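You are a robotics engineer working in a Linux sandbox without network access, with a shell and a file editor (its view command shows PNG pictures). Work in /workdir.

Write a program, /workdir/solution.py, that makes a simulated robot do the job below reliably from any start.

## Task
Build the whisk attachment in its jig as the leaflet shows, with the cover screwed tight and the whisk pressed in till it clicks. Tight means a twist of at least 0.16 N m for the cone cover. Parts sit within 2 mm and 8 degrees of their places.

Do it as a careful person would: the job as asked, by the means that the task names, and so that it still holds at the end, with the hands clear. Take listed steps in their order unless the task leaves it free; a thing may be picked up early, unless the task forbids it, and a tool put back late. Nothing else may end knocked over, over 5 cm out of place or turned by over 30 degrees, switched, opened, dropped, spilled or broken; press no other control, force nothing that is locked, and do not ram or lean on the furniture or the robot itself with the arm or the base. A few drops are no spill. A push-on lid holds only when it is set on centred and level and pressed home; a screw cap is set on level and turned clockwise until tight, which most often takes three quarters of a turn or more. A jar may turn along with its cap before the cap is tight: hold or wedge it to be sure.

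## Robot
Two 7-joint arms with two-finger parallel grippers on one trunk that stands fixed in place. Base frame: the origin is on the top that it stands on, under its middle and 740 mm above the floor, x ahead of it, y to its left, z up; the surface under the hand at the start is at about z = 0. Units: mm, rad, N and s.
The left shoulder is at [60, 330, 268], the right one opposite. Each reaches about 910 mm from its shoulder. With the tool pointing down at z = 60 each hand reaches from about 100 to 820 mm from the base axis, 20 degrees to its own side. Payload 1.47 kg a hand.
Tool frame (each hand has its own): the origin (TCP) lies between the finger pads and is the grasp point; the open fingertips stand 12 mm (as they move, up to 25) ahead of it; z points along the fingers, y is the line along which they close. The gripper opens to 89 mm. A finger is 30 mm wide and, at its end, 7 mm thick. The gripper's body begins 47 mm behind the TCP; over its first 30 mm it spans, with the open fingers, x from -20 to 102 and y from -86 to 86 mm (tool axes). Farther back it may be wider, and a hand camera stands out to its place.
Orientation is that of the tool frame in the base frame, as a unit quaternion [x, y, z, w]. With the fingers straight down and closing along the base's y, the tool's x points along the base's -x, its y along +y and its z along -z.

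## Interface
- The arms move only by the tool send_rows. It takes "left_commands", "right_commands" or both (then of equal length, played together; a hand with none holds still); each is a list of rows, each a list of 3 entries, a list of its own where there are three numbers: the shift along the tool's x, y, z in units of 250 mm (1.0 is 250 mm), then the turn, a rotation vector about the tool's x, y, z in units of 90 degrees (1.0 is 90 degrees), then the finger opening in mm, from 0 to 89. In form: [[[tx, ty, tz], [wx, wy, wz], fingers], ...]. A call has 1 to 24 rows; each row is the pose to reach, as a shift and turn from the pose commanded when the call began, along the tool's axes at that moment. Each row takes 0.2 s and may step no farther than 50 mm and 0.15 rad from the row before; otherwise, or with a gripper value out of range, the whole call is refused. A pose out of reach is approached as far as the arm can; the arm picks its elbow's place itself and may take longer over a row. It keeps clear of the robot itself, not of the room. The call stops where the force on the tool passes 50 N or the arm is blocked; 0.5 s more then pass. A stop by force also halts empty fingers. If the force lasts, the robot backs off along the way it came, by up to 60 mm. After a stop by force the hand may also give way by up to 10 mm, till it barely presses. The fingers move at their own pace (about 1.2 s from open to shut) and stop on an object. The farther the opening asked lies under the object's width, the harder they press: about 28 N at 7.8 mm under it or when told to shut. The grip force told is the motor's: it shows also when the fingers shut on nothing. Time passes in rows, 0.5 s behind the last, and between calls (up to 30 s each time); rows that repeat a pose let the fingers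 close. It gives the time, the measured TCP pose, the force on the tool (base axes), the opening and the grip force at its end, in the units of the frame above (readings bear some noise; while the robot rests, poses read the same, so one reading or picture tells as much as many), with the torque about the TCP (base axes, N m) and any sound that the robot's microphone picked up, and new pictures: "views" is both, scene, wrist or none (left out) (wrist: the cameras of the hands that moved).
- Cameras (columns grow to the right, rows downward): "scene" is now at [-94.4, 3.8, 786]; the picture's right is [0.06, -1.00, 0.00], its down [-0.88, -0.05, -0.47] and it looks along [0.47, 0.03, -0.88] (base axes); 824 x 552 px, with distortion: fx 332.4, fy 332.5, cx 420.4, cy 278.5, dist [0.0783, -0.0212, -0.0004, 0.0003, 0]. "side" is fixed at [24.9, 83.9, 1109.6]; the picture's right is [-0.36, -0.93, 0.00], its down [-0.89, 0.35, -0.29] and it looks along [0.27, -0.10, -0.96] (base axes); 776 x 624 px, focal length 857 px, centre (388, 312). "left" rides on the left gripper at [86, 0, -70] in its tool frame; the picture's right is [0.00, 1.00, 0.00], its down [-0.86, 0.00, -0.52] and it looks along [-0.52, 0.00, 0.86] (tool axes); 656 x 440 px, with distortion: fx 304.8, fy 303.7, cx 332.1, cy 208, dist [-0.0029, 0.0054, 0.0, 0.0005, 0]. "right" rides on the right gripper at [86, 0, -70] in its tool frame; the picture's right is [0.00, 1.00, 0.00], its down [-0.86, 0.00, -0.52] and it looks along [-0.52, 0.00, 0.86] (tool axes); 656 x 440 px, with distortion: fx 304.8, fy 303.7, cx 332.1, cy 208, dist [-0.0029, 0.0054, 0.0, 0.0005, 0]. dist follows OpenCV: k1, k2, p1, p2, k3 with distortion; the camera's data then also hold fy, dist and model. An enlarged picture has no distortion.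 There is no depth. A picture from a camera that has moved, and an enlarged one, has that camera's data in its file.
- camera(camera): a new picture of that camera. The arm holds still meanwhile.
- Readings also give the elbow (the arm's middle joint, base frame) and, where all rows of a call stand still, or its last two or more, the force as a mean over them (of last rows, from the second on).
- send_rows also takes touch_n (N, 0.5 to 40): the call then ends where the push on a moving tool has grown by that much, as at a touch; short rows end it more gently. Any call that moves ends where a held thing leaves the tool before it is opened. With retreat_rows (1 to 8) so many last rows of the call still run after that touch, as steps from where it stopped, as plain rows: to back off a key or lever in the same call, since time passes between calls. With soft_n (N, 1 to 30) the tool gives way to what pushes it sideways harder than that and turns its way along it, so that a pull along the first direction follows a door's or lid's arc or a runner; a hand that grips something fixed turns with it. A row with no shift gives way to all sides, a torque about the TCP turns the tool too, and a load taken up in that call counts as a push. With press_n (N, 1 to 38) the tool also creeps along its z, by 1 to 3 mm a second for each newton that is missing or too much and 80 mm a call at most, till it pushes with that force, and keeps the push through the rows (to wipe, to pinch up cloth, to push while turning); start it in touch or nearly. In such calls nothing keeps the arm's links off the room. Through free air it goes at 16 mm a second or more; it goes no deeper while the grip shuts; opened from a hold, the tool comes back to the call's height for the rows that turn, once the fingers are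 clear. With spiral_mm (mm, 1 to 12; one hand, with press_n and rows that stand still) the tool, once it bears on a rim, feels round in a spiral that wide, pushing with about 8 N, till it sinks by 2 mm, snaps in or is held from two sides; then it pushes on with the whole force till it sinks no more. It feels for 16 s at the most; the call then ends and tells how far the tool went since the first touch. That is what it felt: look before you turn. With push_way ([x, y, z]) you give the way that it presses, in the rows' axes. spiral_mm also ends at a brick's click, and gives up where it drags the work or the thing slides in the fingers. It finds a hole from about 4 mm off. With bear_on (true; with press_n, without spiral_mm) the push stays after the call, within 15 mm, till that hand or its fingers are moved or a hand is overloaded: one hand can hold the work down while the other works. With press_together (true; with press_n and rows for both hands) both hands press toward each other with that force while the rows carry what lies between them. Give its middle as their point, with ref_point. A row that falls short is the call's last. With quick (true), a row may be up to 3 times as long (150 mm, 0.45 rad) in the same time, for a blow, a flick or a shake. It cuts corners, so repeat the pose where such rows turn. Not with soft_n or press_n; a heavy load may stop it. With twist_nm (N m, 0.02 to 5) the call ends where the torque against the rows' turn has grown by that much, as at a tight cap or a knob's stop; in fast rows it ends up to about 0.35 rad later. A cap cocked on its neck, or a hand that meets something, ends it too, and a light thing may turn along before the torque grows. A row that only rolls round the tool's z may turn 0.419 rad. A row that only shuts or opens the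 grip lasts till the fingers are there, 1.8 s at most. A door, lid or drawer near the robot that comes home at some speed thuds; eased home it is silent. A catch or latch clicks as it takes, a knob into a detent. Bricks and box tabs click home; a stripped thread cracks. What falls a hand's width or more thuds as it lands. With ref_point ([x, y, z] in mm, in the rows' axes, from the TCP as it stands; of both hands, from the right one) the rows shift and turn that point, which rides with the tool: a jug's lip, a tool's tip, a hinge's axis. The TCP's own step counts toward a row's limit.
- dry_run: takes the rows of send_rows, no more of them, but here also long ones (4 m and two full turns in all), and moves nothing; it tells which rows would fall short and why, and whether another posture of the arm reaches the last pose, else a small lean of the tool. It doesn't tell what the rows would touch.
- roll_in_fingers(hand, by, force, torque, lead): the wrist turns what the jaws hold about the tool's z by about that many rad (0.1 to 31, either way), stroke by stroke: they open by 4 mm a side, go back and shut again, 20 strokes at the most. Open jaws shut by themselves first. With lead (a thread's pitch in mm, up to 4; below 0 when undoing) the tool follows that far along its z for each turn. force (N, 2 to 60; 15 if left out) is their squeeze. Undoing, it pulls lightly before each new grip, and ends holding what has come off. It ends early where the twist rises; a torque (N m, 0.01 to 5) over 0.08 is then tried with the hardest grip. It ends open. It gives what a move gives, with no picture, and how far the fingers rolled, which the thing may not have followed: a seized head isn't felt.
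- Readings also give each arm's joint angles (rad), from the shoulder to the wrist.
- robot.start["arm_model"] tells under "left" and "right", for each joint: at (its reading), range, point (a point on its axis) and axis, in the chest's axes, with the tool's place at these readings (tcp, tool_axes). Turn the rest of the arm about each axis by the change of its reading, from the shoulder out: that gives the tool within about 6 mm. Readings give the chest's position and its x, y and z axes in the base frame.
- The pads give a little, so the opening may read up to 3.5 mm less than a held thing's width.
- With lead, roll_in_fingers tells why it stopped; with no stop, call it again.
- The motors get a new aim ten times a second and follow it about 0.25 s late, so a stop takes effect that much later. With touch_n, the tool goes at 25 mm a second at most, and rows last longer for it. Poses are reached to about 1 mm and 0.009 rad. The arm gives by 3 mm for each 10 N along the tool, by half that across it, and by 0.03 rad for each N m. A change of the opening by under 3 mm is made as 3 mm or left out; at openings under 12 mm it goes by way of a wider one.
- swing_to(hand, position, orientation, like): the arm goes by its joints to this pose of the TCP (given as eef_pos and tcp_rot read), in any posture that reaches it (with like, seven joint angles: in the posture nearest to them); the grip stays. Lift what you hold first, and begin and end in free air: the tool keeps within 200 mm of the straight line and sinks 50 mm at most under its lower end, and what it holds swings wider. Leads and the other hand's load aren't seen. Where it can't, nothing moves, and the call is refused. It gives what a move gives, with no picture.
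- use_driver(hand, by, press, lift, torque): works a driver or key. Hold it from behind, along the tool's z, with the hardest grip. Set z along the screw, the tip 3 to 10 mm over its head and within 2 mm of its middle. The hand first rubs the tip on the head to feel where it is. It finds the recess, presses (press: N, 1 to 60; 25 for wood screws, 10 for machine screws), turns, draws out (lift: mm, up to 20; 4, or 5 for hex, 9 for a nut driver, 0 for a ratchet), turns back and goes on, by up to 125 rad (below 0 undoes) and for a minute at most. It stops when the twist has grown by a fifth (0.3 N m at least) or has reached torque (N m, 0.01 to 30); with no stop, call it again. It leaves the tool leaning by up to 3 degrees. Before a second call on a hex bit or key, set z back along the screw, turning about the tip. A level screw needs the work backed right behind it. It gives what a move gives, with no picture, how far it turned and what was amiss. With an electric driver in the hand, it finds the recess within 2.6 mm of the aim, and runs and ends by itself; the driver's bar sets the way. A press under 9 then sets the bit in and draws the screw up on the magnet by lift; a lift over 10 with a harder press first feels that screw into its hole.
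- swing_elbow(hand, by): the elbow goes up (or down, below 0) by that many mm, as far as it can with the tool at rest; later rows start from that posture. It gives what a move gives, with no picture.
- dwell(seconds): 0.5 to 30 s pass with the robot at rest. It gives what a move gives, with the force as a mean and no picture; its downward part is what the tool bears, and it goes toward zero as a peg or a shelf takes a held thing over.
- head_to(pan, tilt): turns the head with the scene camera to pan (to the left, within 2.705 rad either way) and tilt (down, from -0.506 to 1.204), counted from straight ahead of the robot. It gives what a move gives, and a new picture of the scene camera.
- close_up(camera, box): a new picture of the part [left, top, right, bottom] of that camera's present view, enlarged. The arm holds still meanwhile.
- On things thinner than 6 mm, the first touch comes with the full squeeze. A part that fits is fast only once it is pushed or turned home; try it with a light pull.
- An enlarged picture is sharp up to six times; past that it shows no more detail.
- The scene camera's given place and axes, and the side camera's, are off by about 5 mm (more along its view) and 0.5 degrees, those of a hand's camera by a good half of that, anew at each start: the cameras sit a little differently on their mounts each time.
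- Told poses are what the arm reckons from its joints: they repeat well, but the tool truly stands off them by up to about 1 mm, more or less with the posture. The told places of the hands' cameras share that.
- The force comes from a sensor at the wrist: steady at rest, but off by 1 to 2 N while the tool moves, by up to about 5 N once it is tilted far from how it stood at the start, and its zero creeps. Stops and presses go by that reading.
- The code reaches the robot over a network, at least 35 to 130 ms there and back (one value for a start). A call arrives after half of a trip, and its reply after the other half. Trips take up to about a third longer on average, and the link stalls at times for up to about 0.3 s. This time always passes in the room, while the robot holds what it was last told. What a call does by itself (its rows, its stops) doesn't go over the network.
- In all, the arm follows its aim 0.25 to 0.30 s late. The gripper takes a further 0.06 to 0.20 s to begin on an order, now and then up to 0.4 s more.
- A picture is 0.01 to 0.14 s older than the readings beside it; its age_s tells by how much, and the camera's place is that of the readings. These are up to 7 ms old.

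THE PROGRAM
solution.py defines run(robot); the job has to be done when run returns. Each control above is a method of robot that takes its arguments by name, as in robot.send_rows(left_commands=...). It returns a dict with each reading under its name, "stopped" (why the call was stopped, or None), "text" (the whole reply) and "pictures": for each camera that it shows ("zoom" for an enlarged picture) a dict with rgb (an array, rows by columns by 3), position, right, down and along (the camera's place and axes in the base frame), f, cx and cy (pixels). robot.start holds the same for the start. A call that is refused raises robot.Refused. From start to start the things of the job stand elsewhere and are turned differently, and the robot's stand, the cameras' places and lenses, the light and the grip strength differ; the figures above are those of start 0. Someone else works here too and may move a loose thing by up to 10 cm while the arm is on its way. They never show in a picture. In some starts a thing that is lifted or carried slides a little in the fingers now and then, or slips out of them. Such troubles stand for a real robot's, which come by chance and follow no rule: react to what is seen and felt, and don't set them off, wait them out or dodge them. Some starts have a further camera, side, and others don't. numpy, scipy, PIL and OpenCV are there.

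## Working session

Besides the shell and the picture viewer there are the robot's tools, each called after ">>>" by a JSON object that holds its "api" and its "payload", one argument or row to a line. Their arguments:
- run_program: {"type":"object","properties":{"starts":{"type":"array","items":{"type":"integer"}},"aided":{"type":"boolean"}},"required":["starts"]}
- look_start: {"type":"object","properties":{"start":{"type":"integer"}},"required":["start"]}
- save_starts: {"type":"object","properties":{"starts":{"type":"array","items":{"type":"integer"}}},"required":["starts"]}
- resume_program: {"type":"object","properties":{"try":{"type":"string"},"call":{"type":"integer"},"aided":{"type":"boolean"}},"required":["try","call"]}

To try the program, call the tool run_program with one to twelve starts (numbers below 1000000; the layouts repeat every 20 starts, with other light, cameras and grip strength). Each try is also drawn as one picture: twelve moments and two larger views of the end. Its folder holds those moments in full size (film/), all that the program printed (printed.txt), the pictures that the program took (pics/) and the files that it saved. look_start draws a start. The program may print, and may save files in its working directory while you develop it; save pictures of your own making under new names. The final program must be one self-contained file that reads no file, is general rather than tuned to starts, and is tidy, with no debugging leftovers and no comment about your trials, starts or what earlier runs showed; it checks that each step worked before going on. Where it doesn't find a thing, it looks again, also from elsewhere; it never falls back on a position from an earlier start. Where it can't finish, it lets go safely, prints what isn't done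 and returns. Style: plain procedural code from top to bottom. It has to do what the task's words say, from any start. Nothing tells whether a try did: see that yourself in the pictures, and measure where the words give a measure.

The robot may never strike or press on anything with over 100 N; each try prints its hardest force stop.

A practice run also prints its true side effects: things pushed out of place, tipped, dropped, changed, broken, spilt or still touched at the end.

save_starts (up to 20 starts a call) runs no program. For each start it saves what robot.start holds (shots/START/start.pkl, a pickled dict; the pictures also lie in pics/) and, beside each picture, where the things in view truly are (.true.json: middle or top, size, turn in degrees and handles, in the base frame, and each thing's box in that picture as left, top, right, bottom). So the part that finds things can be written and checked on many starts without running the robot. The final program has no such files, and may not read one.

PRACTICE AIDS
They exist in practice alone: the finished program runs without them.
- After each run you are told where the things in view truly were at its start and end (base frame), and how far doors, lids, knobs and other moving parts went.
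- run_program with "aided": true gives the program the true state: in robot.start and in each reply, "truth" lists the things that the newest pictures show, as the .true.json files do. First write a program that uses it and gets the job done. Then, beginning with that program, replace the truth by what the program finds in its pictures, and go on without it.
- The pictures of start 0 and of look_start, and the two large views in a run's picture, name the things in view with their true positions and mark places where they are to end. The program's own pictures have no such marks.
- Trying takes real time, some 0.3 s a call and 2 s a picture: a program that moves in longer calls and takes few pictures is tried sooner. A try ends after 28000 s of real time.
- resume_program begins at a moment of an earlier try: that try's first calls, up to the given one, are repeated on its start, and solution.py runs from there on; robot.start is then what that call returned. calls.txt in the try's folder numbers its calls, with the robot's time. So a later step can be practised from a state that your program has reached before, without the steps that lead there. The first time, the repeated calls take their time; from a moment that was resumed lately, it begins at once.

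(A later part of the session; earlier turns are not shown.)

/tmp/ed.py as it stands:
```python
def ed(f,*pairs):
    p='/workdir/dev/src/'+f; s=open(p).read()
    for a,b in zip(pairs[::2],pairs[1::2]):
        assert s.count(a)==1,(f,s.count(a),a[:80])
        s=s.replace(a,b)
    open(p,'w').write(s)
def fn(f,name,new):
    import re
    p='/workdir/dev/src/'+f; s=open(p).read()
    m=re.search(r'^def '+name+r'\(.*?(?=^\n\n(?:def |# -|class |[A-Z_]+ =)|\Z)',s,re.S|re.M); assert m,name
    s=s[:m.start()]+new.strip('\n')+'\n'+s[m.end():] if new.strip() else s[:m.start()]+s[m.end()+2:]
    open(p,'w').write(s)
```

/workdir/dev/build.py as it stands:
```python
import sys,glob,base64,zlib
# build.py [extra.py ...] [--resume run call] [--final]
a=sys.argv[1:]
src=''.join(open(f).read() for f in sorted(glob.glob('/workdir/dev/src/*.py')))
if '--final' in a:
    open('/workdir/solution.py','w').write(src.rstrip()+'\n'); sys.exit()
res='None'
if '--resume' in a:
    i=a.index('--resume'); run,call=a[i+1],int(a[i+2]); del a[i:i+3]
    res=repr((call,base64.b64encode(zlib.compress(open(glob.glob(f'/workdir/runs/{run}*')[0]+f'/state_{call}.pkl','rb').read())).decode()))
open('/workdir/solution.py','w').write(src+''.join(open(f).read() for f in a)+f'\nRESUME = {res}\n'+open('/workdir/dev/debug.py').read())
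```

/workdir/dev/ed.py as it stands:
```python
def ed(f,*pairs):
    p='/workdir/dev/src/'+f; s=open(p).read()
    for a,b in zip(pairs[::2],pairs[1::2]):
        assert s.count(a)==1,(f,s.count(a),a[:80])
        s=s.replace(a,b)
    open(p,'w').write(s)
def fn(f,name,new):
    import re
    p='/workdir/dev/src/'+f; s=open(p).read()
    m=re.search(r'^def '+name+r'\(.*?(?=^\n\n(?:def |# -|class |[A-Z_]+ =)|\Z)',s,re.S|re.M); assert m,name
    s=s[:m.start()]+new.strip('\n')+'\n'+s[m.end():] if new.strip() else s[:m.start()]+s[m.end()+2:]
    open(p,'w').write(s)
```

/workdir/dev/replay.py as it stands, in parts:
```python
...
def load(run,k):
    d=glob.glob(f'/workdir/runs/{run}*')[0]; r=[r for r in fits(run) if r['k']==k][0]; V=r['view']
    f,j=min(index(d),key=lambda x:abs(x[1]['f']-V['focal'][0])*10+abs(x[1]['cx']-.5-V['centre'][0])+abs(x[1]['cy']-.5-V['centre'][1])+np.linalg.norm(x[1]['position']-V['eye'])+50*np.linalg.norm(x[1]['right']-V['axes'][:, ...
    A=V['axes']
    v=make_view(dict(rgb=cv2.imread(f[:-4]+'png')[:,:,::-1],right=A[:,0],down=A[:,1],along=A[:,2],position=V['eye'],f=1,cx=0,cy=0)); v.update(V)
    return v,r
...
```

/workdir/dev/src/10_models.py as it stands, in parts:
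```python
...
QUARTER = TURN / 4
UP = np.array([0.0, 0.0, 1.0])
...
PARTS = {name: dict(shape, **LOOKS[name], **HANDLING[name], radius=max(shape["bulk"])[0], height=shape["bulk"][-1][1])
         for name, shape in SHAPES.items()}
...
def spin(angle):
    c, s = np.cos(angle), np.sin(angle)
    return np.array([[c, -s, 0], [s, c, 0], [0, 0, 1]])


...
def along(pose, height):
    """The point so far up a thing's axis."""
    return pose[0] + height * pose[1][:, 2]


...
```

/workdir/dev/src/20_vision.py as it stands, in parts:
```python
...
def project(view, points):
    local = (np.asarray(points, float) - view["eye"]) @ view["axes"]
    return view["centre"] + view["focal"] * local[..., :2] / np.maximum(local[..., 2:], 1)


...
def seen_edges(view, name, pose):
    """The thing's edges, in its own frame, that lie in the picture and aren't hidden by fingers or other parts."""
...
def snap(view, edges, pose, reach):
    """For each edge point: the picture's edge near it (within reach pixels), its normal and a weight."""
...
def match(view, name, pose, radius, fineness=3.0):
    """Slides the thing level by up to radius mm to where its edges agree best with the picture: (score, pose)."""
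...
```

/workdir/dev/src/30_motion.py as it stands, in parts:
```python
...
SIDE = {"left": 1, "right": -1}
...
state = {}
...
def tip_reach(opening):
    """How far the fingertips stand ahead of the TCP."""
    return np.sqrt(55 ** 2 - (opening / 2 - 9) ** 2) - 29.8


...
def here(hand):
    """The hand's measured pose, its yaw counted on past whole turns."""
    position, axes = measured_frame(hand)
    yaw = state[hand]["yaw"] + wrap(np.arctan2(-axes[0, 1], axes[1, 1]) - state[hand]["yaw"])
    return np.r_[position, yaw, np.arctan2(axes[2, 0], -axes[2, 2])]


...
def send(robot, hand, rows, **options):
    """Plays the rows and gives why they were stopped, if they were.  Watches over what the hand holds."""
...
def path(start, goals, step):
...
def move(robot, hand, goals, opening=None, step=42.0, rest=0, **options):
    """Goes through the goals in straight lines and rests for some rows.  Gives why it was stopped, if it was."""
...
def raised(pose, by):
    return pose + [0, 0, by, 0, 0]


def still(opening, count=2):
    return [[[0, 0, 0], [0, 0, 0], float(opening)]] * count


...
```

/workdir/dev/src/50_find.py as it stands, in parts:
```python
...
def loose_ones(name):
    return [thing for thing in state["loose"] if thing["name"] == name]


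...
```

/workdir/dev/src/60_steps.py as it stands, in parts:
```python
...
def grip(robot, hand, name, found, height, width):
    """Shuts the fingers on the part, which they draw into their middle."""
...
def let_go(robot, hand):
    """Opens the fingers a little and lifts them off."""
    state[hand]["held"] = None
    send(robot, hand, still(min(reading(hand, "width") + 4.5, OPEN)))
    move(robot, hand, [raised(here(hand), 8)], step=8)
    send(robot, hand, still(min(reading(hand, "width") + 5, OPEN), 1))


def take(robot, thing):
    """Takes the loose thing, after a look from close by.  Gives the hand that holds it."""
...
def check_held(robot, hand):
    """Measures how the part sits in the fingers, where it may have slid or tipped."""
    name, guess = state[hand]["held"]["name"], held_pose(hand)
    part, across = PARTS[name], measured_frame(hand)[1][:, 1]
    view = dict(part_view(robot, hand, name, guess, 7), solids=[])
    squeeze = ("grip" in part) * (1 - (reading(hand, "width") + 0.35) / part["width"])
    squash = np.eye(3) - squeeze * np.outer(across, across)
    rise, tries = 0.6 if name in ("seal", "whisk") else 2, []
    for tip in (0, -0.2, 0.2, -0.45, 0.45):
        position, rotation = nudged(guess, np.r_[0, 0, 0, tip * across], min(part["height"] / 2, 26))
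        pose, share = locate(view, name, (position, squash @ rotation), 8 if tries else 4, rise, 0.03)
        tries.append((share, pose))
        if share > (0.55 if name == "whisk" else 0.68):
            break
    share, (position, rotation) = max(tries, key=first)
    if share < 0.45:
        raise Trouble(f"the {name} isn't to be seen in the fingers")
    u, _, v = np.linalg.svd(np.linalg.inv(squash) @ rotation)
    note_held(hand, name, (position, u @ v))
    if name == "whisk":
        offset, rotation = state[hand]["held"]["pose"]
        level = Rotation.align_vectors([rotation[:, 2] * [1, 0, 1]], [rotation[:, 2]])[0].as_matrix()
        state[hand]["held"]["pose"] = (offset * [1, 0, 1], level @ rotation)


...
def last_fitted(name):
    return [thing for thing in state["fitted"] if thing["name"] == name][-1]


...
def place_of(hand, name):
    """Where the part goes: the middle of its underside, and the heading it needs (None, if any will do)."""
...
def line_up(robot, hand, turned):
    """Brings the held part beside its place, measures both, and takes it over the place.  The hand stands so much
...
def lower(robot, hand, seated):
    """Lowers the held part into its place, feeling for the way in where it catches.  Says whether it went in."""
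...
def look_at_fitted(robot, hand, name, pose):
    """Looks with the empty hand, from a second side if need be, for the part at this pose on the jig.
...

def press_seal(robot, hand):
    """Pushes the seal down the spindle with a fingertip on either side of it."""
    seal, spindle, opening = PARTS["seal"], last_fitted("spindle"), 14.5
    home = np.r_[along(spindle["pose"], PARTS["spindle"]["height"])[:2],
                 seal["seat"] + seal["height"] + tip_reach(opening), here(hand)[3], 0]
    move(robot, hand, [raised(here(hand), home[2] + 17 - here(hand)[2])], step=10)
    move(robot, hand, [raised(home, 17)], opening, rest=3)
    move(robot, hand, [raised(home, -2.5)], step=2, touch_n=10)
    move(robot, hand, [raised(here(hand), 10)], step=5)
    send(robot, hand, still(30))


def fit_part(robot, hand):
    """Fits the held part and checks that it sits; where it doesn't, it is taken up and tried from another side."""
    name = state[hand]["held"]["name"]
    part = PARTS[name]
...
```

View /workdir/tmp/m1.jpg

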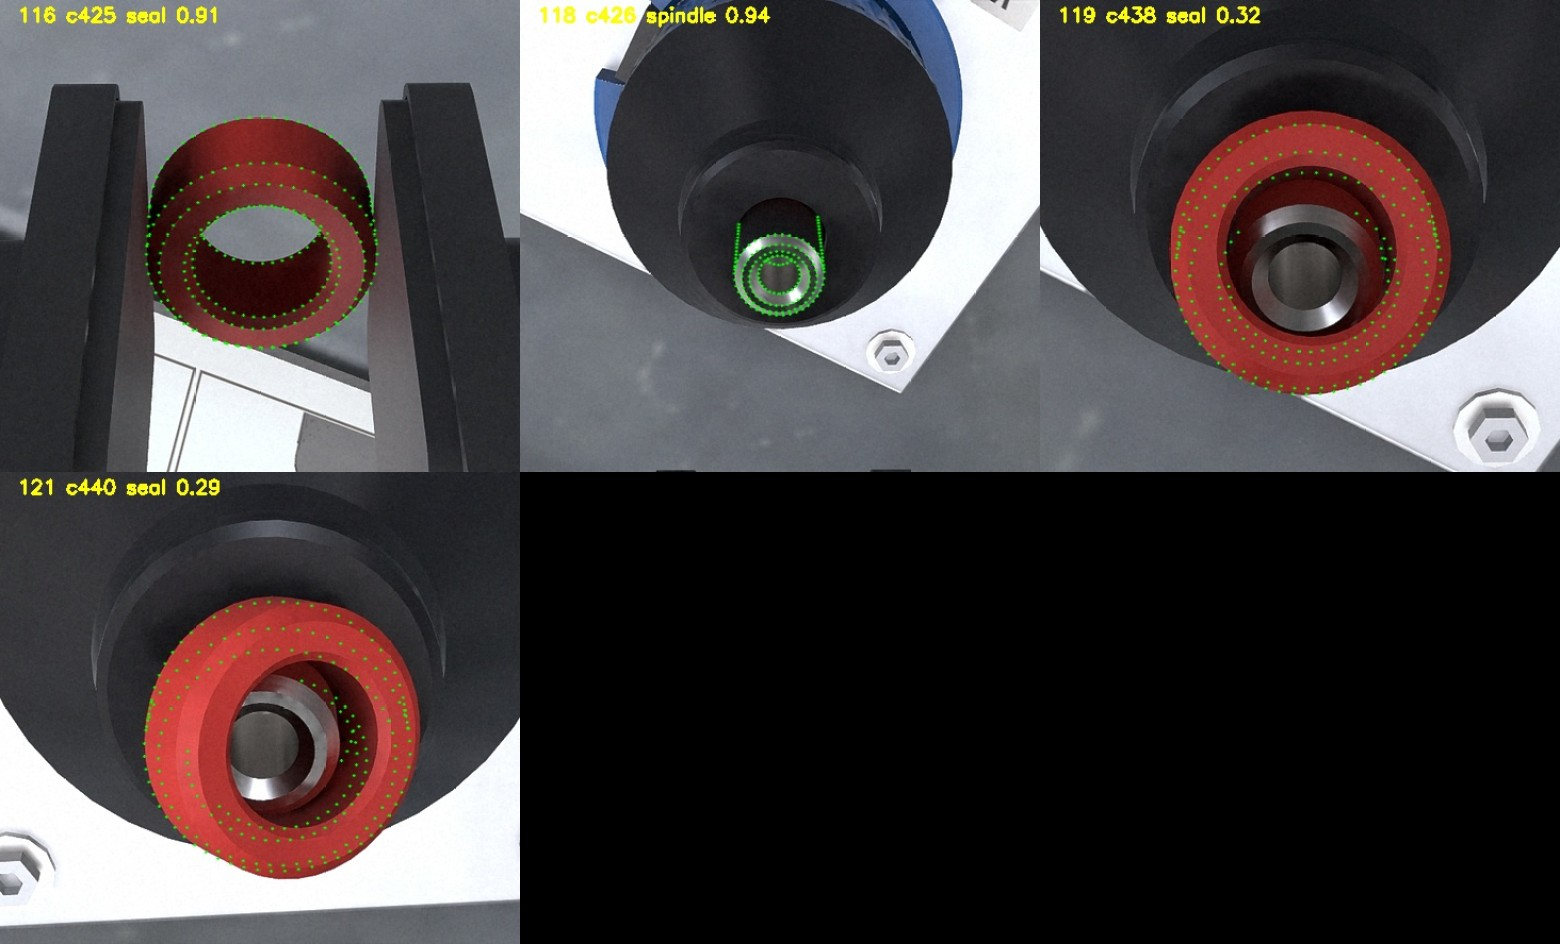

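View /workdir/tmp/m2.jpg

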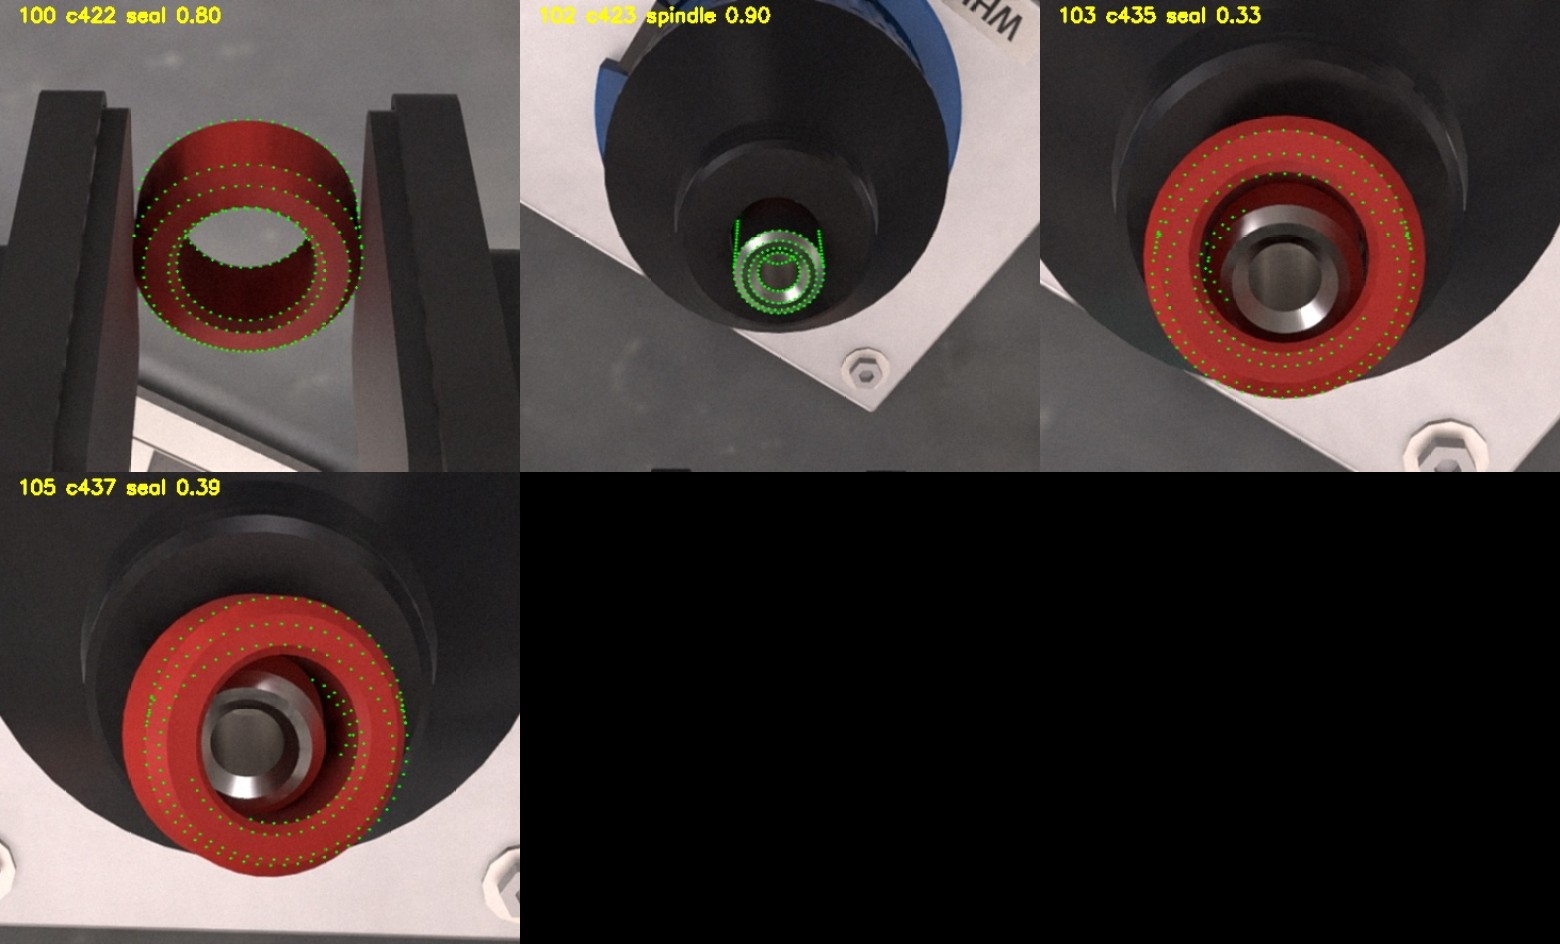

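```bash
cd /workdir; cat dev/replay.py; for d in runs/032_start* runs/034_start*; do awk -v d=$d '/>> take seal/{f=1} f&&/srch .* seal/{s=$5" "$6" "$7} f&&/ g [0-9.]+ w (19|18|20)\./&&!g{g=$5" "$6" "$7" "$8" w"$NF} f&&/send/{last=$5" "$6" "$7" "$8} f&&g&&/fit .* seal/{print d, "seen",s,"| grip",g,"| at",last,"| fit",$3,$5,$6,$7,$9,$11; f=0;g=""}' $d/log.txt; done
```

```text
import pickle,glob,cv2,json,os,numpy as np,functools,sys,time
src=''.join(open(f).read() for f in sorted(glob.glob('/workdir/dev/src/*.py'))); exec(src)
@functools.lru_cache(None)
def index(d): return [(f,json.load(open(f))) for f in glob.glob(d+'/pics/*zoom.json')]
@functools.lru_cache(None)
def fits(run): return pickle.load(open(glob.glob(f'/workdir/runs/{run}*')[0]+'/fits.pkl','rb'))
def load(run,k):
    d=glob.glob(f'/workdir/runs/{run}*')[0]; r=[r for r in fits(run) if r['k']==k][0]; V=r['view']
    f,j=min(index(d),key=lambda x:abs(x[1]['f']-V['focal'][0])*10+abs(x[1]['cx']-.5-V['centre'][0])+abs(x[1]['cy']-.5-V['centre'][1])+np.linalg.norm(x[1]['position']-V['eye'])+50*np.linalg.norm(x[1]['right']-V['axes'][:,0]))
    A=V['axes']
    v=make_view(dict(rgb=cv2.imread(f[:-4]+'png')[:,:,::-1],right=A[:,0],down=A[:,1],along=A[:,2],position=V['eye'],f=1,cx=0,cy=0)); v.update(V)
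    return v,r
def overlay(v,name,pose,text='',zoom=1):
    im=cv2.resize(v['rgb'][:,:,::-1],None,fx=zoom,fy=zoom,interpolation=cv2.INTER_CUBIC); e=seen_edges(v,name,pose)
    for a,b in (project(v,e[:,:3]@pose[1].T+pose[0])+.5)*zoom-.5: cv2.circle(im,(int(a*8),int(b*8)),6,(0,255,0),-1,cv2.LINE_AA,3)
    cv2.putText(im,text,(100*zoom,20),0,.6,(0,255,255),2); return im
def montage(ims,n=3,W=520):
    ims=[cv2.resize(i[:,(i.shape[1]-int(i.shape[0]*1.1))//2:][:,:int(i.shape[0]*1.1)],(W,int(W/1.1)),interpolation=cv2.INTER_AREA) for i in ims]
    n=min(n,len(ims))
    while len(ims)%n: ims.append(ims[0]*0)
    cv2.imwrite('/workdir/tmp/m.jpg',np.vstack([np.hstack(ims[k:k+n]) for k in range(0,len(ims),n)]),[1,90])
def P_(pose): return ' '.join(f'{v:.1f}' for v in pose[0]) + f" y{np.degrees(bearing_of(pose[1][:, 2]) if lying(pose) else heading(pose[1])):.1f} t{np.degrees(tilt(pose[1])):.1f}"
def wide(run,call):
    v=pickle.load(open(glob.glob(f'/workdir/runs/{run}*')[0]+f'/wide{call:04d}.pkl','rb')); v['image']=cv2.GaussianBlur(16*np.sqrt(v['rgb'].astype(np.float32)+4),(0,0),1.0); return v
def crop(v,name,pose,h=40,text='',size=400):
    c=middle_of(name,pose); p=project(v,c); z=size/2/(pixels_per_mm(v,c)*h); M=np.array([[z,0,size/2-z*p[0]],[0,z,size/2-z*p[1]]])
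    im=cv2.warpAffine(np.ascontiguousarray(v['rgb'][:,:,::-1]),M,(size,size),flags=cv2.INTER_CUBIC); e=seen_edges(v,name,pose)
    for a,b in project(v,e[:,:3]@pose[1].T+pose[0])@M[:,:2].T+M[:,2]: cv2.circle(im,(int(a*8),int(b*8)),6,(0,255,0),-1,cv2.LINE_AA,3)
    cv2.putText(im,text,(5,20),0,.55,(0,255,255),2); return im
def grid(ims,n=4):
    n=min(n,len(ims))
    while len(ims)%n: ims.append(ims[0]*0)
    cv2.imwrite('/workdir/tmp/m.jpg',np.vstack([np.hstack(ims[k:k+n]) for k in range(0,len(ims),n)]),[1,90])
runs/032_start123 seen 375.4 293.9 -0.1 | grip 375.4 293.7 27.7 y12.3 w19.2 | at 312.6 11.2 126.3 y18.5 | fit 115 313.4 10.9 98.2 t0.9 0.87
runs/032_start126 seen 218.6 54.8 0.0 | grip 218.8 54.7 27.4 y30.0 w19.1 | at 414.7 -85.3 127.0 y21.8 | fit 106 415.2 -84.9 99.2 t0.3 0.88
runs/032_start128 seen 237.6 168.2 0.0 | grip 237.2 168.3 28.0 y29.1 w19.2 | at 411.3 69.3 126.6 y34.1 | fit 88 412.3 70.6 98.0 t0.4 0.87
runs/032_start129 seen 335.0 -201.9 0.1 | grip 334.7 -201.9 27.1 y-100.9 w19.1 | at 435.4 -180.6 125.1 y-48.5 | fit 96 435.1 -180.1 98.5 t0.7 0.87
runs/032_start132 seen 388.5 -40.6 -0.2 | grip 389.0 -41.0 26.9 y-48.7 w19.2 | at 406.7 -173.9 126.0 y-45.5 | fit 110 407.2 -173.9 98.1 t1.0 0.84
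runs/032_start133 seen 300.9 -62.4 0.1 | grip 299.8 -62.3 27.5 y-6.2 w19.2 | at 410.1 -17.2 125.5 y-29.1 | fit 98 411.5 -18.6 97.2 t0.5 0.85
runs/032_start136 seen 378.6 150.4 0.1 | grip 378.1 150.6 27.6 y24.8 w19.0 | at 362.2 65.5 126.9 y29.0 | fit 105 362.2 65.5 99.7 t0.0 0.79
runs/032_start137 seen 361.9 272.6 0.1 | grip 362.6 272.4 27.0 y6.7 w19.0 | at 314.9 -41.1 126.8 y15.1 | fit 92 314.1 -42.5 100.2 t0.5 0.86
runs/032_start139 seen 184.6 219.8 0.0 | grip 184.9 220.3 26.6 y12.7 w19.2 | at 411.9 -16.9 125.3 y-29.1 | fit 88 410.6 -16.9 99.6 t0.3 0.85
runs/034_start140 seen 334.5 258.0 -0.4 | grip 335.6 257.9 27.6 y22.0 w19.2 | at 411.7 -33.7 126.1 y25.1 | fit 103 411.2 -33.4 98.2 t0.3 0.87
runs/034_start141 seen 184.7 -16.8 -0.0 | grip 184.7 -16.2 27.1 y-21.7 w19.2 | at 413.5 36.7 126.5 y-24.8 | fit 94 417.1 35.0 99.3 t0.4 0.29
runs/034_start141 seen 255.0 13.3 -0.1 | grip 255.3 12.8 27.2 y31.3 w19.2 | at 410.8 71.8 126.3 y34.2 | fit 100 412.4 72.1 97.8 t0.7 0.8
runs/034_start142 seen 235.1 99.7 0.1 | grip 125.6 241.6 30.0 y126.4 w19.2 | at 411.9 18.4 125.2 y29.1 | fit 116 412.0 17.8 98.0 t0.3 0.86
runs/034_start151 seen 344.2 129.6 -0.1 | grip 344.4 129.4 27.8 y18.9 w19.2 | at 412.1 -32.9 127.1 y25.5 | fit 133 411.7 -33.4 99.7 t0.7 0.84
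runs/034_start154 seen 352.1 103.8 0.1 | grip 352.1 103.5 27.5 y15.9 w19.2 | at 314.3 10.0 126.6 y18.9 | fit 103 314.2 10.8 99.2 t0.6 0.86
runs/034_start156 seen 379.3 150.7 -0.0 | grip 378.6 150.3 26.9 y6.7 w19.2 | at 362.1 68.0 126.2 y28.8 | fit 116 364.3 69.1 97.6 t1.1 0.91
runs/034_start158 seen 282.5 59.9 -0.1 | grip 281.9 59.7 27.4 y21.4 w19.6 | at 410.8 15.8 125.3 y29.0 | fit 90 410.9 16.3 97.5 t0.7 0.88
```

```bash
cd /workdir; export OMP_NUM_THREADS=1; cat > tmp/seal1.py <<'E'
exec(open('/workdir/dev/replay.py').read())
from scipy.optimize import least_squares
cases=[('032_start123',115),('032_start126',106),('032_start128',88),('032_start129',96),('032_start132',110),('032_start133',98),('032_start136',105),('032_start137',92),('032_start139',88),('034_start140',103),('034_start141',100),('034_start151',133),('034_start154',103),('034_start156',116),('034_start158',90)]
ims=[]
for run,k in cases:
    v,r=load(run,k); g=r['pose']; out=r['out']
    across=v['axes'][:,0]*[1,1,0]; across/=np.linalg.norm(across); fw=np.cross(across,UP)
    u,s,vt=np.linalg.svd(out[1])
    def mk(p): return (g[0]+p[0]*fw+p[1]*across+p[5]*UP, np.stack([fw*p[2],across*p[3],UP*p[4]],1))
    res=[]
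    for free in ([0,1,2,3,4],[0,1,3,5]):
        p=np.array([0,0,1,s.min(),1,0.])
        d=out[0]-v['eye']; o=v['eye']+d*(g[0][2]-v['eye'][2])/d[2]-g[0]; p[0]=o@fw;p[1]=o@across
        for reach in (8,6,4,3,2,2):
            e=seen_edges(v,'seal',mk(p)); found,n,w=snap(v,e,mk(p),reach)
            def f(x):
                q=p.copy(); q[free]=x; a,b=mk(q); return w*((project(v,e[:,:3]@b.T+a)-found)*n).sum(1)
            sol=least_squares(f,p[free],loss='cauchy',f_scale=reach/4); p[free]=sol.x
        res.append((np.round(p,3).tolist(),round(float(np.mean((np.abs(f(sol.x))<1.2)*np.minimum(2*w,1))),2)))
    print(run,round(s.min(),3),np.round([(out[0]-g[0])@fw,(out[0]-g[0])[2]],2),*res)
E
python tmp/seal1.py
```

```text
032_start123 0.931 [ 0.49 -0.32] ([0.645, -0.002, 1.02, 0.932, 0.925, 0.0], 0.91) ([-1.004, 0.007, 1.0, 0.916, 1.0, 1.092], 0.86)
032_start126 0.926 [ 0.47 -0.41] ([0.487, -0.116, 1.004, 0.925, 0.944, 0.0], 0.91) ([0.172, -0.11, 1.0, 0.922, 1.0, -0.1], 0.88)
032_start128 0.931 [ 0.56 -0.64] ([-0.07, 0.056, 1.0, 0.922, 1.002, 0.0], 0.87) ([-0.082, 0.056, 1.0, 0.922, 1.0, 0.024], 0.87)
032_start129 0.926 [-0.61  0.41] ([0.268, 0.074, 1.008, 0.939, 0.936, 0.0], 0.86) ([-0.471, 0.047, 1.0, 0.929, 1.0, 0.268], 0.84)
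032_start132 0.931 [ 0.85 -0.83] ([0.553, -0.088, 1.01, 0.926, 0.919, 0.0], 0.84) ([-0.382, -0.101, 1.0, 0.918, 1.0, 0.355], 0.8)
032_start133 0.931 [ 0.62 -0.81] ([0.148, 0.136, 0.996, 0.924, 0.957, 0.0], 0.88) ([0.385, 0.132, 1.0, 0.926, 1.0, -0.577], 0.86)
032_start136 0.921 [-0.19  0.27] ([0.081, -0.028, 1.001, 0.927, 0.997, 0.0], 0.8) ([0.028, -0.025, 1.0, 0.927, 1.0, 0.041], 0.8)
032_start137 0.921 [-0.28  0.29] ([0.555, 0.062, 1.015, 0.933, 0.926, 0.0], 0.86) ([-0.642, 0.059, 1.0, 0.92, 1.0, 0.61], 0.82)
032_start139 0.931 [-0.73  0.85] ([0.57, 0.018, 1.007, 0.952, 0.936, 0.0], 0.86) ([-0.042, 0.025, 1.0, 0.945, 1.0, 0.148], 0.83)
034_start140 0.931 [-0.04  0.13] ([0.476, 0.081, 1.008, 0.936, 0.944, 0.0], 0.88) ([-0.288, 0.089, 1.0, 0.928, 1.0, 0.37], 0.84)
034_start141 0.931 [ 1.21 -1.2 ] ([0.429, 0.086, 0.998, 0.919, 0.947, 0.0], 0.8) ([0.484, 0.09, 1.0, 0.919, 1.0, -0.464], 0.79)
034_start151 0.931 [-0.39  0.5 ] ([0.56, 0.028, 1.008, 0.945, 0.933, 0.0], 0.82) ([-0.131, 0.01, 1.0, 0.936, 1.0, 0.237], 0.82)
034_start154 0.931 [-0.24  0.08] ([0.285, -0.055, 1.008, 0.935, 0.942, 0.0], 0.87) ([-0.396, -0.04, 1.0, 0.928, 1.0, 0.232], 0.87)
034_start156 0.931 [ 1.75 -1.62] ([0.47, 0.035, 1.007, 0.916, 0.937, 0.0], 0.9) ([-0.087, 0.025, 1.0, 0.91, 1.0, 0.09], 0.87)
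034_start158 0.926 [ 0.04 -0.28] ([0.203, -0.044, 1.005, 0.928, 0.939, 0.0], 0.9) ([-0.273, -0.047, 1.0, 0.922, 1.0, 0.021], 0.87)
```

```bash
cd /workdir; export OMP_NUM_THREADS=1; cat > tmp/slides.py <<'E'
import re,glob,numpy as np
# fit after line_up vs grasp
for d in sorted(glob.glob('/workdir/runs/032_start*')+glob.glob('/workdir/runs/030_start*')):
    L=open(d+'/log.txt').read().split('\n'); seen=None; last=None; out=[]
    for i,l in enumerate(L):
        m=re.match(r'\[\d+\] send \w [\d.]+ (\S+) (\S+) (\S+) y(\S+) l(\S+)',l)
        if m: last=np.array(m.groups(),float)
        m=re.match(r'\[\d+\]   (srch|fit) \d+ ([a-z ]+) (\S+) (\S+) (\S+) y(\S+) t(\S+) s (\S+)',l)
        if m and m[1]=='srch': seen=(m[2],np.array(m.groups()[2:7],float))
        if '>> line_up' in l and l.strip().endswith(' 0') and seen: grasp=last.copy(); want=seen; 
        elif m and m[1]=='fit' and 'want' in globals() and want and m[2]==want[0]:
            def rel(p,h):
                c,s=np.cos(np.radians(h[3])),np.sin(np.radians(h[3])); v=p[:3]-h[:3]; return np.array([c*v[0]+s*v[1],v[2]])
            dd=rel(np.array(m.groups()[2:7],float),last)-rel(want[1],grasp)
            out.append(f"{m[2][:4]} {dd[0]:.1f},{dd[1]:.1f}"+(f" t{m[7]}" if float(m[7])>2 else '')+(' ***' if np.abs(dd).max()>1.5 else '')); want=None
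    print(d[-12:],' | '.join(out))
E
python tmp/slides.py
```

```text
030_start100 cup 0.2,-0.1 | bush -0.1,-0.4 | sun  0.4,0.1 t2.6 | carr 0.4,0.1 | plan -0.2,0.3 | plan -0.6,-0.3 t2.4 | plan 0.5,0.0 | ring 0.1,0.0 | spin 0.2,0.2 | spac -1.0,0.1 | bear 0.3,-0.6 | cove -0.2,0.2 | seal 1.3,-1.9 ***
030_start101 cup -0.3,0.0 | bush -0.3,0.0 | sun  -0.0,0.2 | carr 0.3,0.3 | plan 0.8,-0.1 t3.0 | plan 0.2,0.3 | plan 0.2,0.1 | ring 0.1,0.1 | spin -0.0,0.2 | spac 0.3,0.5 | bear 0.2,-0.1 | cove 0.2,-0.5 | seal 1.7,-1.4 ***
030_start102 cup -0.4,0.4 | cup -0.2,0.2 | bush 0.6,0.2 | sun  -40.0,-25.2 ***
030_start105 cup 0.5,-0.1 | bush -0.2,0.2 | sun  0.6,0.1 | carr 0.4,0.1 | plan 0.4,-0.0 | plan -0.2,0.1 | plan -0.3,0.3 | ring 0.0,-0.2 | spin 0.4,-0.1 | spac 0.1,0.1 t2.5 | bear 0.3,0.1 | cove 0.4,-0.3 | seal 1.3,0.1 | seal -0.5,-0.6
030_start115 cup -0.5,-0.0 | bush -0.4,0.1 | sun  0.4,-0.2 | carr -0.0,0.5 | plan 0.4,-0.3 | plan 0.2,-0.2 t2.7 | plan 0.5,0.0 | ring 0.2,-0.1 | spin 0.6,0.1 | spac 0.6,1.1 t3.4 | bear 0.6,-0.6 | cove 0.1,-0.4 | seal 1.7,-1.8 ***
030_start118 cup 0.3,0.2 | bush 0.5,-0.1 | sun  -0.4,0.0 | carr 0.3,0.5 | plan 0.1,0.4 | plan 0.4,0.2 | plan 0.2,0.2 | ring 0.2,0.2 | spin 0.7,0.1 | spac 0.4,1.1 t2.4 | bear 0.1,-0.2 | cove -0.1,-0.1 | seal 1.0,-1.1
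032_start122 cup 0.3,0.1 | bush 1.1,0.1 | sun  0.9,-0.7 | carr -39.2,-35.1 ***
032_start123 cup 0.3,0.1 | bush 0.1,-0.1 | sun  0.2,-0.1 | carr -0.1,0.4 | plan 0.7,0.3 | plan -0.1,0.1 t3.9 | plan -0.2,0.4 | ring -0.3,0.3 | spin 0.0,0.5 | spac 1.9,-7.8 t4.4 *** | bear -0.2,-0.4 | cove 18.5,-42.6 *** | seal 0.6,-0.3
032_start126 cup 16.0,-32.0 *** | bush 0.6,-0.1 | sun  0.2,0.2 | carr -0.2,0.6 | plan 0.7,0.1 | plan 0.3,0.3 | plan 0.2,-0.0 | ring 1.0,0.0 | spin -0.3,0.4 | spac 9.7,-8.1 t2.7 *** | bear 0.7,-0.4 | cove 0.0,-0.4 | seal 0.7,-0.4
032_start127 cup 0.5,-0.4 | bush 0.2,0.2
032_start128 cup 0.6,-0.4 | bush 0.2,-0.0 | sun  1.8,-0.8 *** | carr 0.3,0.3 | plan 0.5,0.0 | plan 0.7,0.6 | plan 0.5,0.3 | ring -0.7,-0.0 | spin -0.0,0.3 | spac -0.3,0.4 | bear 0.5,0.1 | cove 0.0,-0.4 | seal 1.3,-0.6
032_start129 cup 0.2,-0.0 | bush 0.1,0.0 | sun  -0.1,-0.2 | carr 0.1,0.2 | plan 1.2,0.4 | plan 0.4,-0.1 | plan 0.3,0.1 | ring 0.1,0.0 | spin 0.1,-0.1 | spac -0.5,1.3 t4.4 | bear 0.0,0.1 | cove 0.5,-0.2 | seal -0.5,0.4
032_start132 cup 0.2,-0.1 | bush 0.2,0.0 | sun  0.4,-0.4 | carr 1.0,-0.0 | plan 0.1,0.2 | plan -0.0,0.0 | plan 0.7,-0.1 | ring -0.7,0.0 | spin -0.4,-0.2 | spac -4.8,-9.0 *** | bear 0.6,-0.6 | cove 21.3,-42.8 *** | seal 1.0,-0.8
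032_start133 cup -0.2,-0.1 | bush 0.2,-0.2 | sun  -0.2,0.1 | carr -0.3,0.2 | plan 0.8,0.1 t3.2 | plan -0.3,0.2 t2.8 | plan -0.4,-0.1 | ring 0.1,0.2 | spin -0.2,0.3 | spac 0.3,0.1 | bear 0.1,-0.2 | cove -0.6,-0.3 | seal 0.8,-0.9
032_start134 cup -0.1,0.0 | bush -0.2,-0.2 | sun  0.5,0.1 | carr -0.2,0.1 | plan 0.6,-0.3 | plan 0.2,-0.1
032_start136 cup -0.3,-0.5 | bush -4.8,-10.1 *** | sun  1.0,0.0 | carr 0.3,0.2 | plan 0.4,-0.1 t2.5 | plan 0.5,0.1 | plan -0.5,0.1 | ring -0.1,-0.2 | spin -0.2,0.3 | spac 0.5,1.0 t4.3 | bear -0.6,-0.0 | cove 0.3,-0.3 | seal -0.4,0.3
032_start137 cup 0.5,0.1 | bush 0.5,-0.2 | sun  0.4,0.2 t3.6 | carr -0.2,0.3 | plan -0.0,-0.0 t2.2 | plan 0.2,0.2 t3.0 | plan 0.4,0.4 | ring 0.3,0.1 | spin -0.1,0.3 | spac 0.4,0.1 | bear 0.4,-0.1 | cove 0.5,-0.3 | seal -0.5,0.3
032_start139 cup -0.2,-0.2 | bush 0.0,0.0 | sun  -0.1,-0.1 | carr -0.0,0.3 | plan 0.9,-0.3 t2.6 | plan 0.1,-0.1 | plan 0.0,0.1 t3.1 | ring 0.2,-0.2 | spin 0.2,0.8 | spac -0.1,0.2 t2.4 | bear 0.5,-0.4 | cove -0.0,-0.2 | seal -0.7,0.9
```

```bash
cd /workdir; cat > tmp/e.py <<'E'
import sys; sys.path.insert(0,'/workdir/dev')
from ed import *
ed('60_steps.py','rise, tries = 0.6 if name in ("seal", "whisk") else 2, []','rise, tries = {"seal": 0.01, "whisk": 0.6}.get(name, 2), []')
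fn('60_steps.py','press_seal','''
def press_seal(robot, hand):
    """Pushes the seal down the spindle with a fingertip on either side of it, from further sides where it sticks."""
    seal, spindle, opening = PARTS["seal"], last_fitted("spindle"), 14.5
    spot = along(spindle["pose"], PARTS["spindle"]["height"])
    for yaw in here(hand)[3] + SIDE[hand] * QUARTER * np.array([0, 1, 0.5, 1.5, 1]):
        home = np.r_[spot[:2], seal["seat"] + seal["height"] + tip_reach(opening), yaw, 0]
        move(robot, hand, [raised(here(hand), home[2] + 17 - here(hand)[2])], step=10)
        move(robot, hand, [raised(home, 17)], opening, rest=3)
        move(robot, hand, [raised(home, -2.5)], step=2, touch_n=10)
        if here(hand)[2] < home[2] + 2:
            break
    move(robot, hand, [raised(here(hand), 10)], step=5)
    send(robot, hand, still(30))
''')
E
python tmp/e.py; cat > dev/x10.py <<'E'

def resumed(robot):
    hand='left'; spot=place_of(hand,'seal')[0]
    move(robot,hand,[np.r_[spot[:2],128,np.radians(29.3),0]],rest=2)
    press_seal(robot,hand)
    L(look_at_fitted(robot,hand,'seal',(spot,np.eye(3)))[1])
E
python dev/build.py dev/x10.py --resume 034_start156 440; grep -n "^44[01] \|^ *44[01]\b" runs/034_start156/calls.txt | cut -c1-200
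```

```text
440:440 815.7 s close_up
441:441 819.4 s send_rows
```

>>> {"api": "resume_program", "payload": {
  "try": "034_start156",
  "call": 440
}}

```text
start 156: the program ran to its end; ended at 846 s after 10 calls; force stops 0; side effects: none; picture: runs/035_start156/film.png
truly, at the start (base frame, mm): gearbox cup middle [265.0, -36.0, 12.0], turned 15.0 degrees; wide bush middle [96.0, 48.0, 4.0], turned 72.0 degrees; sun pinion middle [475.0, -211.0, 15.0], turned 65.0 degrees; planet carrier middle [299.0, 303.0, 11.0], turned 46.0 degrees; planet gear middle [173.0, 252.0, 5.0], turned -61.0 degrees; planet gear middle [356.0, -45.0, 5.0], turned -104.0 degrees; planet gear middle [420.0, -265.0, 5.0], turned -93.0 degrees; ring gear middle [271.0, 474.0, 9.0], turned -54.0 degrees; output spindle middle [164.0, 88.0, 20.0], turned -16.0 degrees; spacer middle [242.0, 55.0, 4.0], turned -122.0 degrees; spindle bearing middle [227.0, -311.0, 4.0], turned 111.0 degrees; cone cover middle [249.0, 230.0, 26.0], turned 2.0 degrees; splash seal middle [379.0, 150.0, 4.0], turned -144.0 degrees; balloon whisk middle [267.0, -201.0, 16.0], turned -156.0 degrees; whisk holder middle [400.0, -150.0, 8.0], turned -90.0 degrees; leaflet middle [566.0, 77.0, 133.0], turned -90.0 degrees
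truly, at the end (base frame, mm): gearbox cup middle [330.0, 50.0, 20.0], turned -91.0 degrees; wide bush middle [330.0, 51.0, 28.0], turned -92.0 degrees; sun pinion middle [331.0, 50.0, 32.0], turned 52.0 degrees; planet carrier middle [331.0, 50.0, 40.0], turned 29.0 degrees; planet gear middle [324.0, 62.0, 42.0], turned -105.0 degrees; planet gear middle [343.0, 50.0, 42.0], turned -63.0 degrees; planet gear middle [324.0, 39.0, 42.0], turned -133.0 degrees; ring gear middle [330.0, 51.0, 38.0], turned -83.0 degrees; output spindle middle [330.0, 50.0, 67.0], turned 29.0 degrees; spacer middle [242.0, 55.0, 4.0], turned -122.0 degrees; spindle bearing middle [227.0, -311.0, 4.0], turned 111.0 degrees; cone cover middle [330.0, 50.0, 52.0], turned -45.0 degrees; splash seal middle [379.0, 150.0, 4.0], turned -144.0 degrees; balloon whisk middle [158.0, -156.0, 15.0], turned 76.0 degrees; leaflet middle [566.0, 77.0, 133.0], turned -90.0 degrees; whisk holder middle [400.0, -150.0, 8.0], turned -90.0 degrees
```

```bash
cd /workdir; grep -n "MARK" runs/032_start128/log.txt | tail -4; cat > dev/x10.py <<'E'

def resumed(robot):
    state.setdefault("last had", {}); state.setdefault("untouched", False)
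    for h in SIDE: state[h]["out of reach"] = []
    hand = take(robot, loose_ones("seal")[0]); part = PARTS["seal"]
    for off in ((-1.7, 0), (-2.3, 0), (1.7, 0), (0, 1.5), (0, 0), (-1.3, 1.0), (0, 0)):
        L('OFFSET', *off)
        seated = line_up(robot, hand, 0)
        seated[:2] += spin(seated[3])[:2, :2] @ off
        move(robot, hand, [np.r_[seated[:2], here(hand)[2], seated[3:]]], rest=2)
        L('lower', lower(robot, hand, seated))
        let_go(robot, hand)
        spot = place_of(hand, 'seal')[0]; yaw = here(hand)[3]
        found, sits = look_at_fitted(robot, hand, 'seal', (spot, np.eye(3))); L('SITS', sits)
        if not sits:
            move(robot, hand, [np.r_[spot[:2], 128, yaw, 0]], rest=2)
            press_seal(robot, hand)
            found, sits = look_at_fitted(robot, hand, 'seal', (spot, np.eye(3))); L('SITS', sits)
        if not sits: return
        pose = np.r_[found[0][:2], part["seat"] + 2 + tip_reach(21), yaw, 0]
        move(robot, hand, [raised(pose, 25)], 30, rest=2)
        move(robot, hand, [pose], step=4, touch_n=3)
        grip(robot, hand, 'seal', (np.r_[found[0][:2], part["seat"]], found[1]), 2, 21)
        move(robot, hand, [raised(here(hand), 22)], step=3)
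E

```

```text
322:[261] MARK 12 fitted
348:[282] MARK 13 fitted
367:[297] MARK 13 fitted
388:[313] MARK 14 fitted
```

```bash
cd /workdir; python dev/build.py dev/x10.py --resume 032_start128 261
```

```text
(no output)
```

>>> {"api": "resume_program", "payload": {
  "try": "032_start128",
  "call": 261
}}

```text
start 128: the program ran to its end; ended at 516 s after 41 calls; force stops 0; side effects: none; picture: runs/036_start128/film.png
truly, at the start (base frame, mm): gearbox cup middle [119.0, 112.0, 12.0], turned 118.0 degrees; wide bush middle [255.0, 61.0, 4.0], turned 73.0 degrees; sun pinion middle [468.0, 93.0, 15.0], turned -116.0 degrees; planet carrier middle [252.0, 401.0, 11.0], turned 81.0 degrees; planet gear middle [365.0, -53.0, 5.0], turned 168.0 degrees; planet gear middle [425.0, -59.0, 5.0], turned 98.0 degrees; planet gear middle [235.0, -5.0, 5.0], turned 91.0 degrees; ring gear middle [219.0, 231.0, 9.0], turned 88.0 degrees; output spindle middle [359.0, -157.0, 20.0], turned 48.0 degrees; spacer middle [448.0, -256.0, 4.0], turned -22.0 degrees; spindle bearing middle [302.0, -108.0, 4.0], turned 28.0 degrees; cone cover middle [448.0, 335.0, 26.0], turned 33.0 degrees; splash seal middle [237.0, 168.0, 4.0], turned 34.0 degrees; balloon whisk middle [490.0, -271.0, 16.0], turned 71.0 degrees; whisk holder middle [450.0, -150.0, 8.0], turned -90.0 degrees; leaflet middle [625.0, 123.0, 133.0], turned -90.0 degrees
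truly, at the end (base frame, mm): gearbox cup middle [380.0, 50.0, 20.0], turned -91.0 degrees; wide bush middle [380.0, 50.0, 28.0], turned 74.0 degrees; sun pinion middle [380.0, 50.0, 32.0], turned -128.0 degrees; planet carrier middle [380.0, 49.0, 40.0], turned 74.0 degrees; planet gear middle [390.0, 58.0, 42.0], turned -177.0 degrees; planet gear middle [367.0, 53.0, 42.0], turned 133.0 degrees; planet gear middle [383.0, 36.0, 42.0], turned 94.0 degrees; ring gear middle [380.0, 49.0, 38.0], turned 41.0 degrees; output spindle middle [380.0, 49.0, 67.0], turned 74.0 degrees; spacer middle [380.0, 50.0, 59.0], turned -8.0 degrees; spindle bearing middle [380.0, 50.0, 67.0], turned 31.0 degrees; cone cover middle [380.0, 50.0, 50.0], turned 40.0 degrees; splash seal middle [378.0, 48.0, 87.0], turned 43.0 degrees; balloon whisk middle [484.0, -269.0, 15.0], turned 141.0 degrees; leaflet middle [625.0, 123.0, 133.0], turned -90.0 degrees; whisk holder middle [450.0, -150.0, 8.0], turned -90.0 degrees
```

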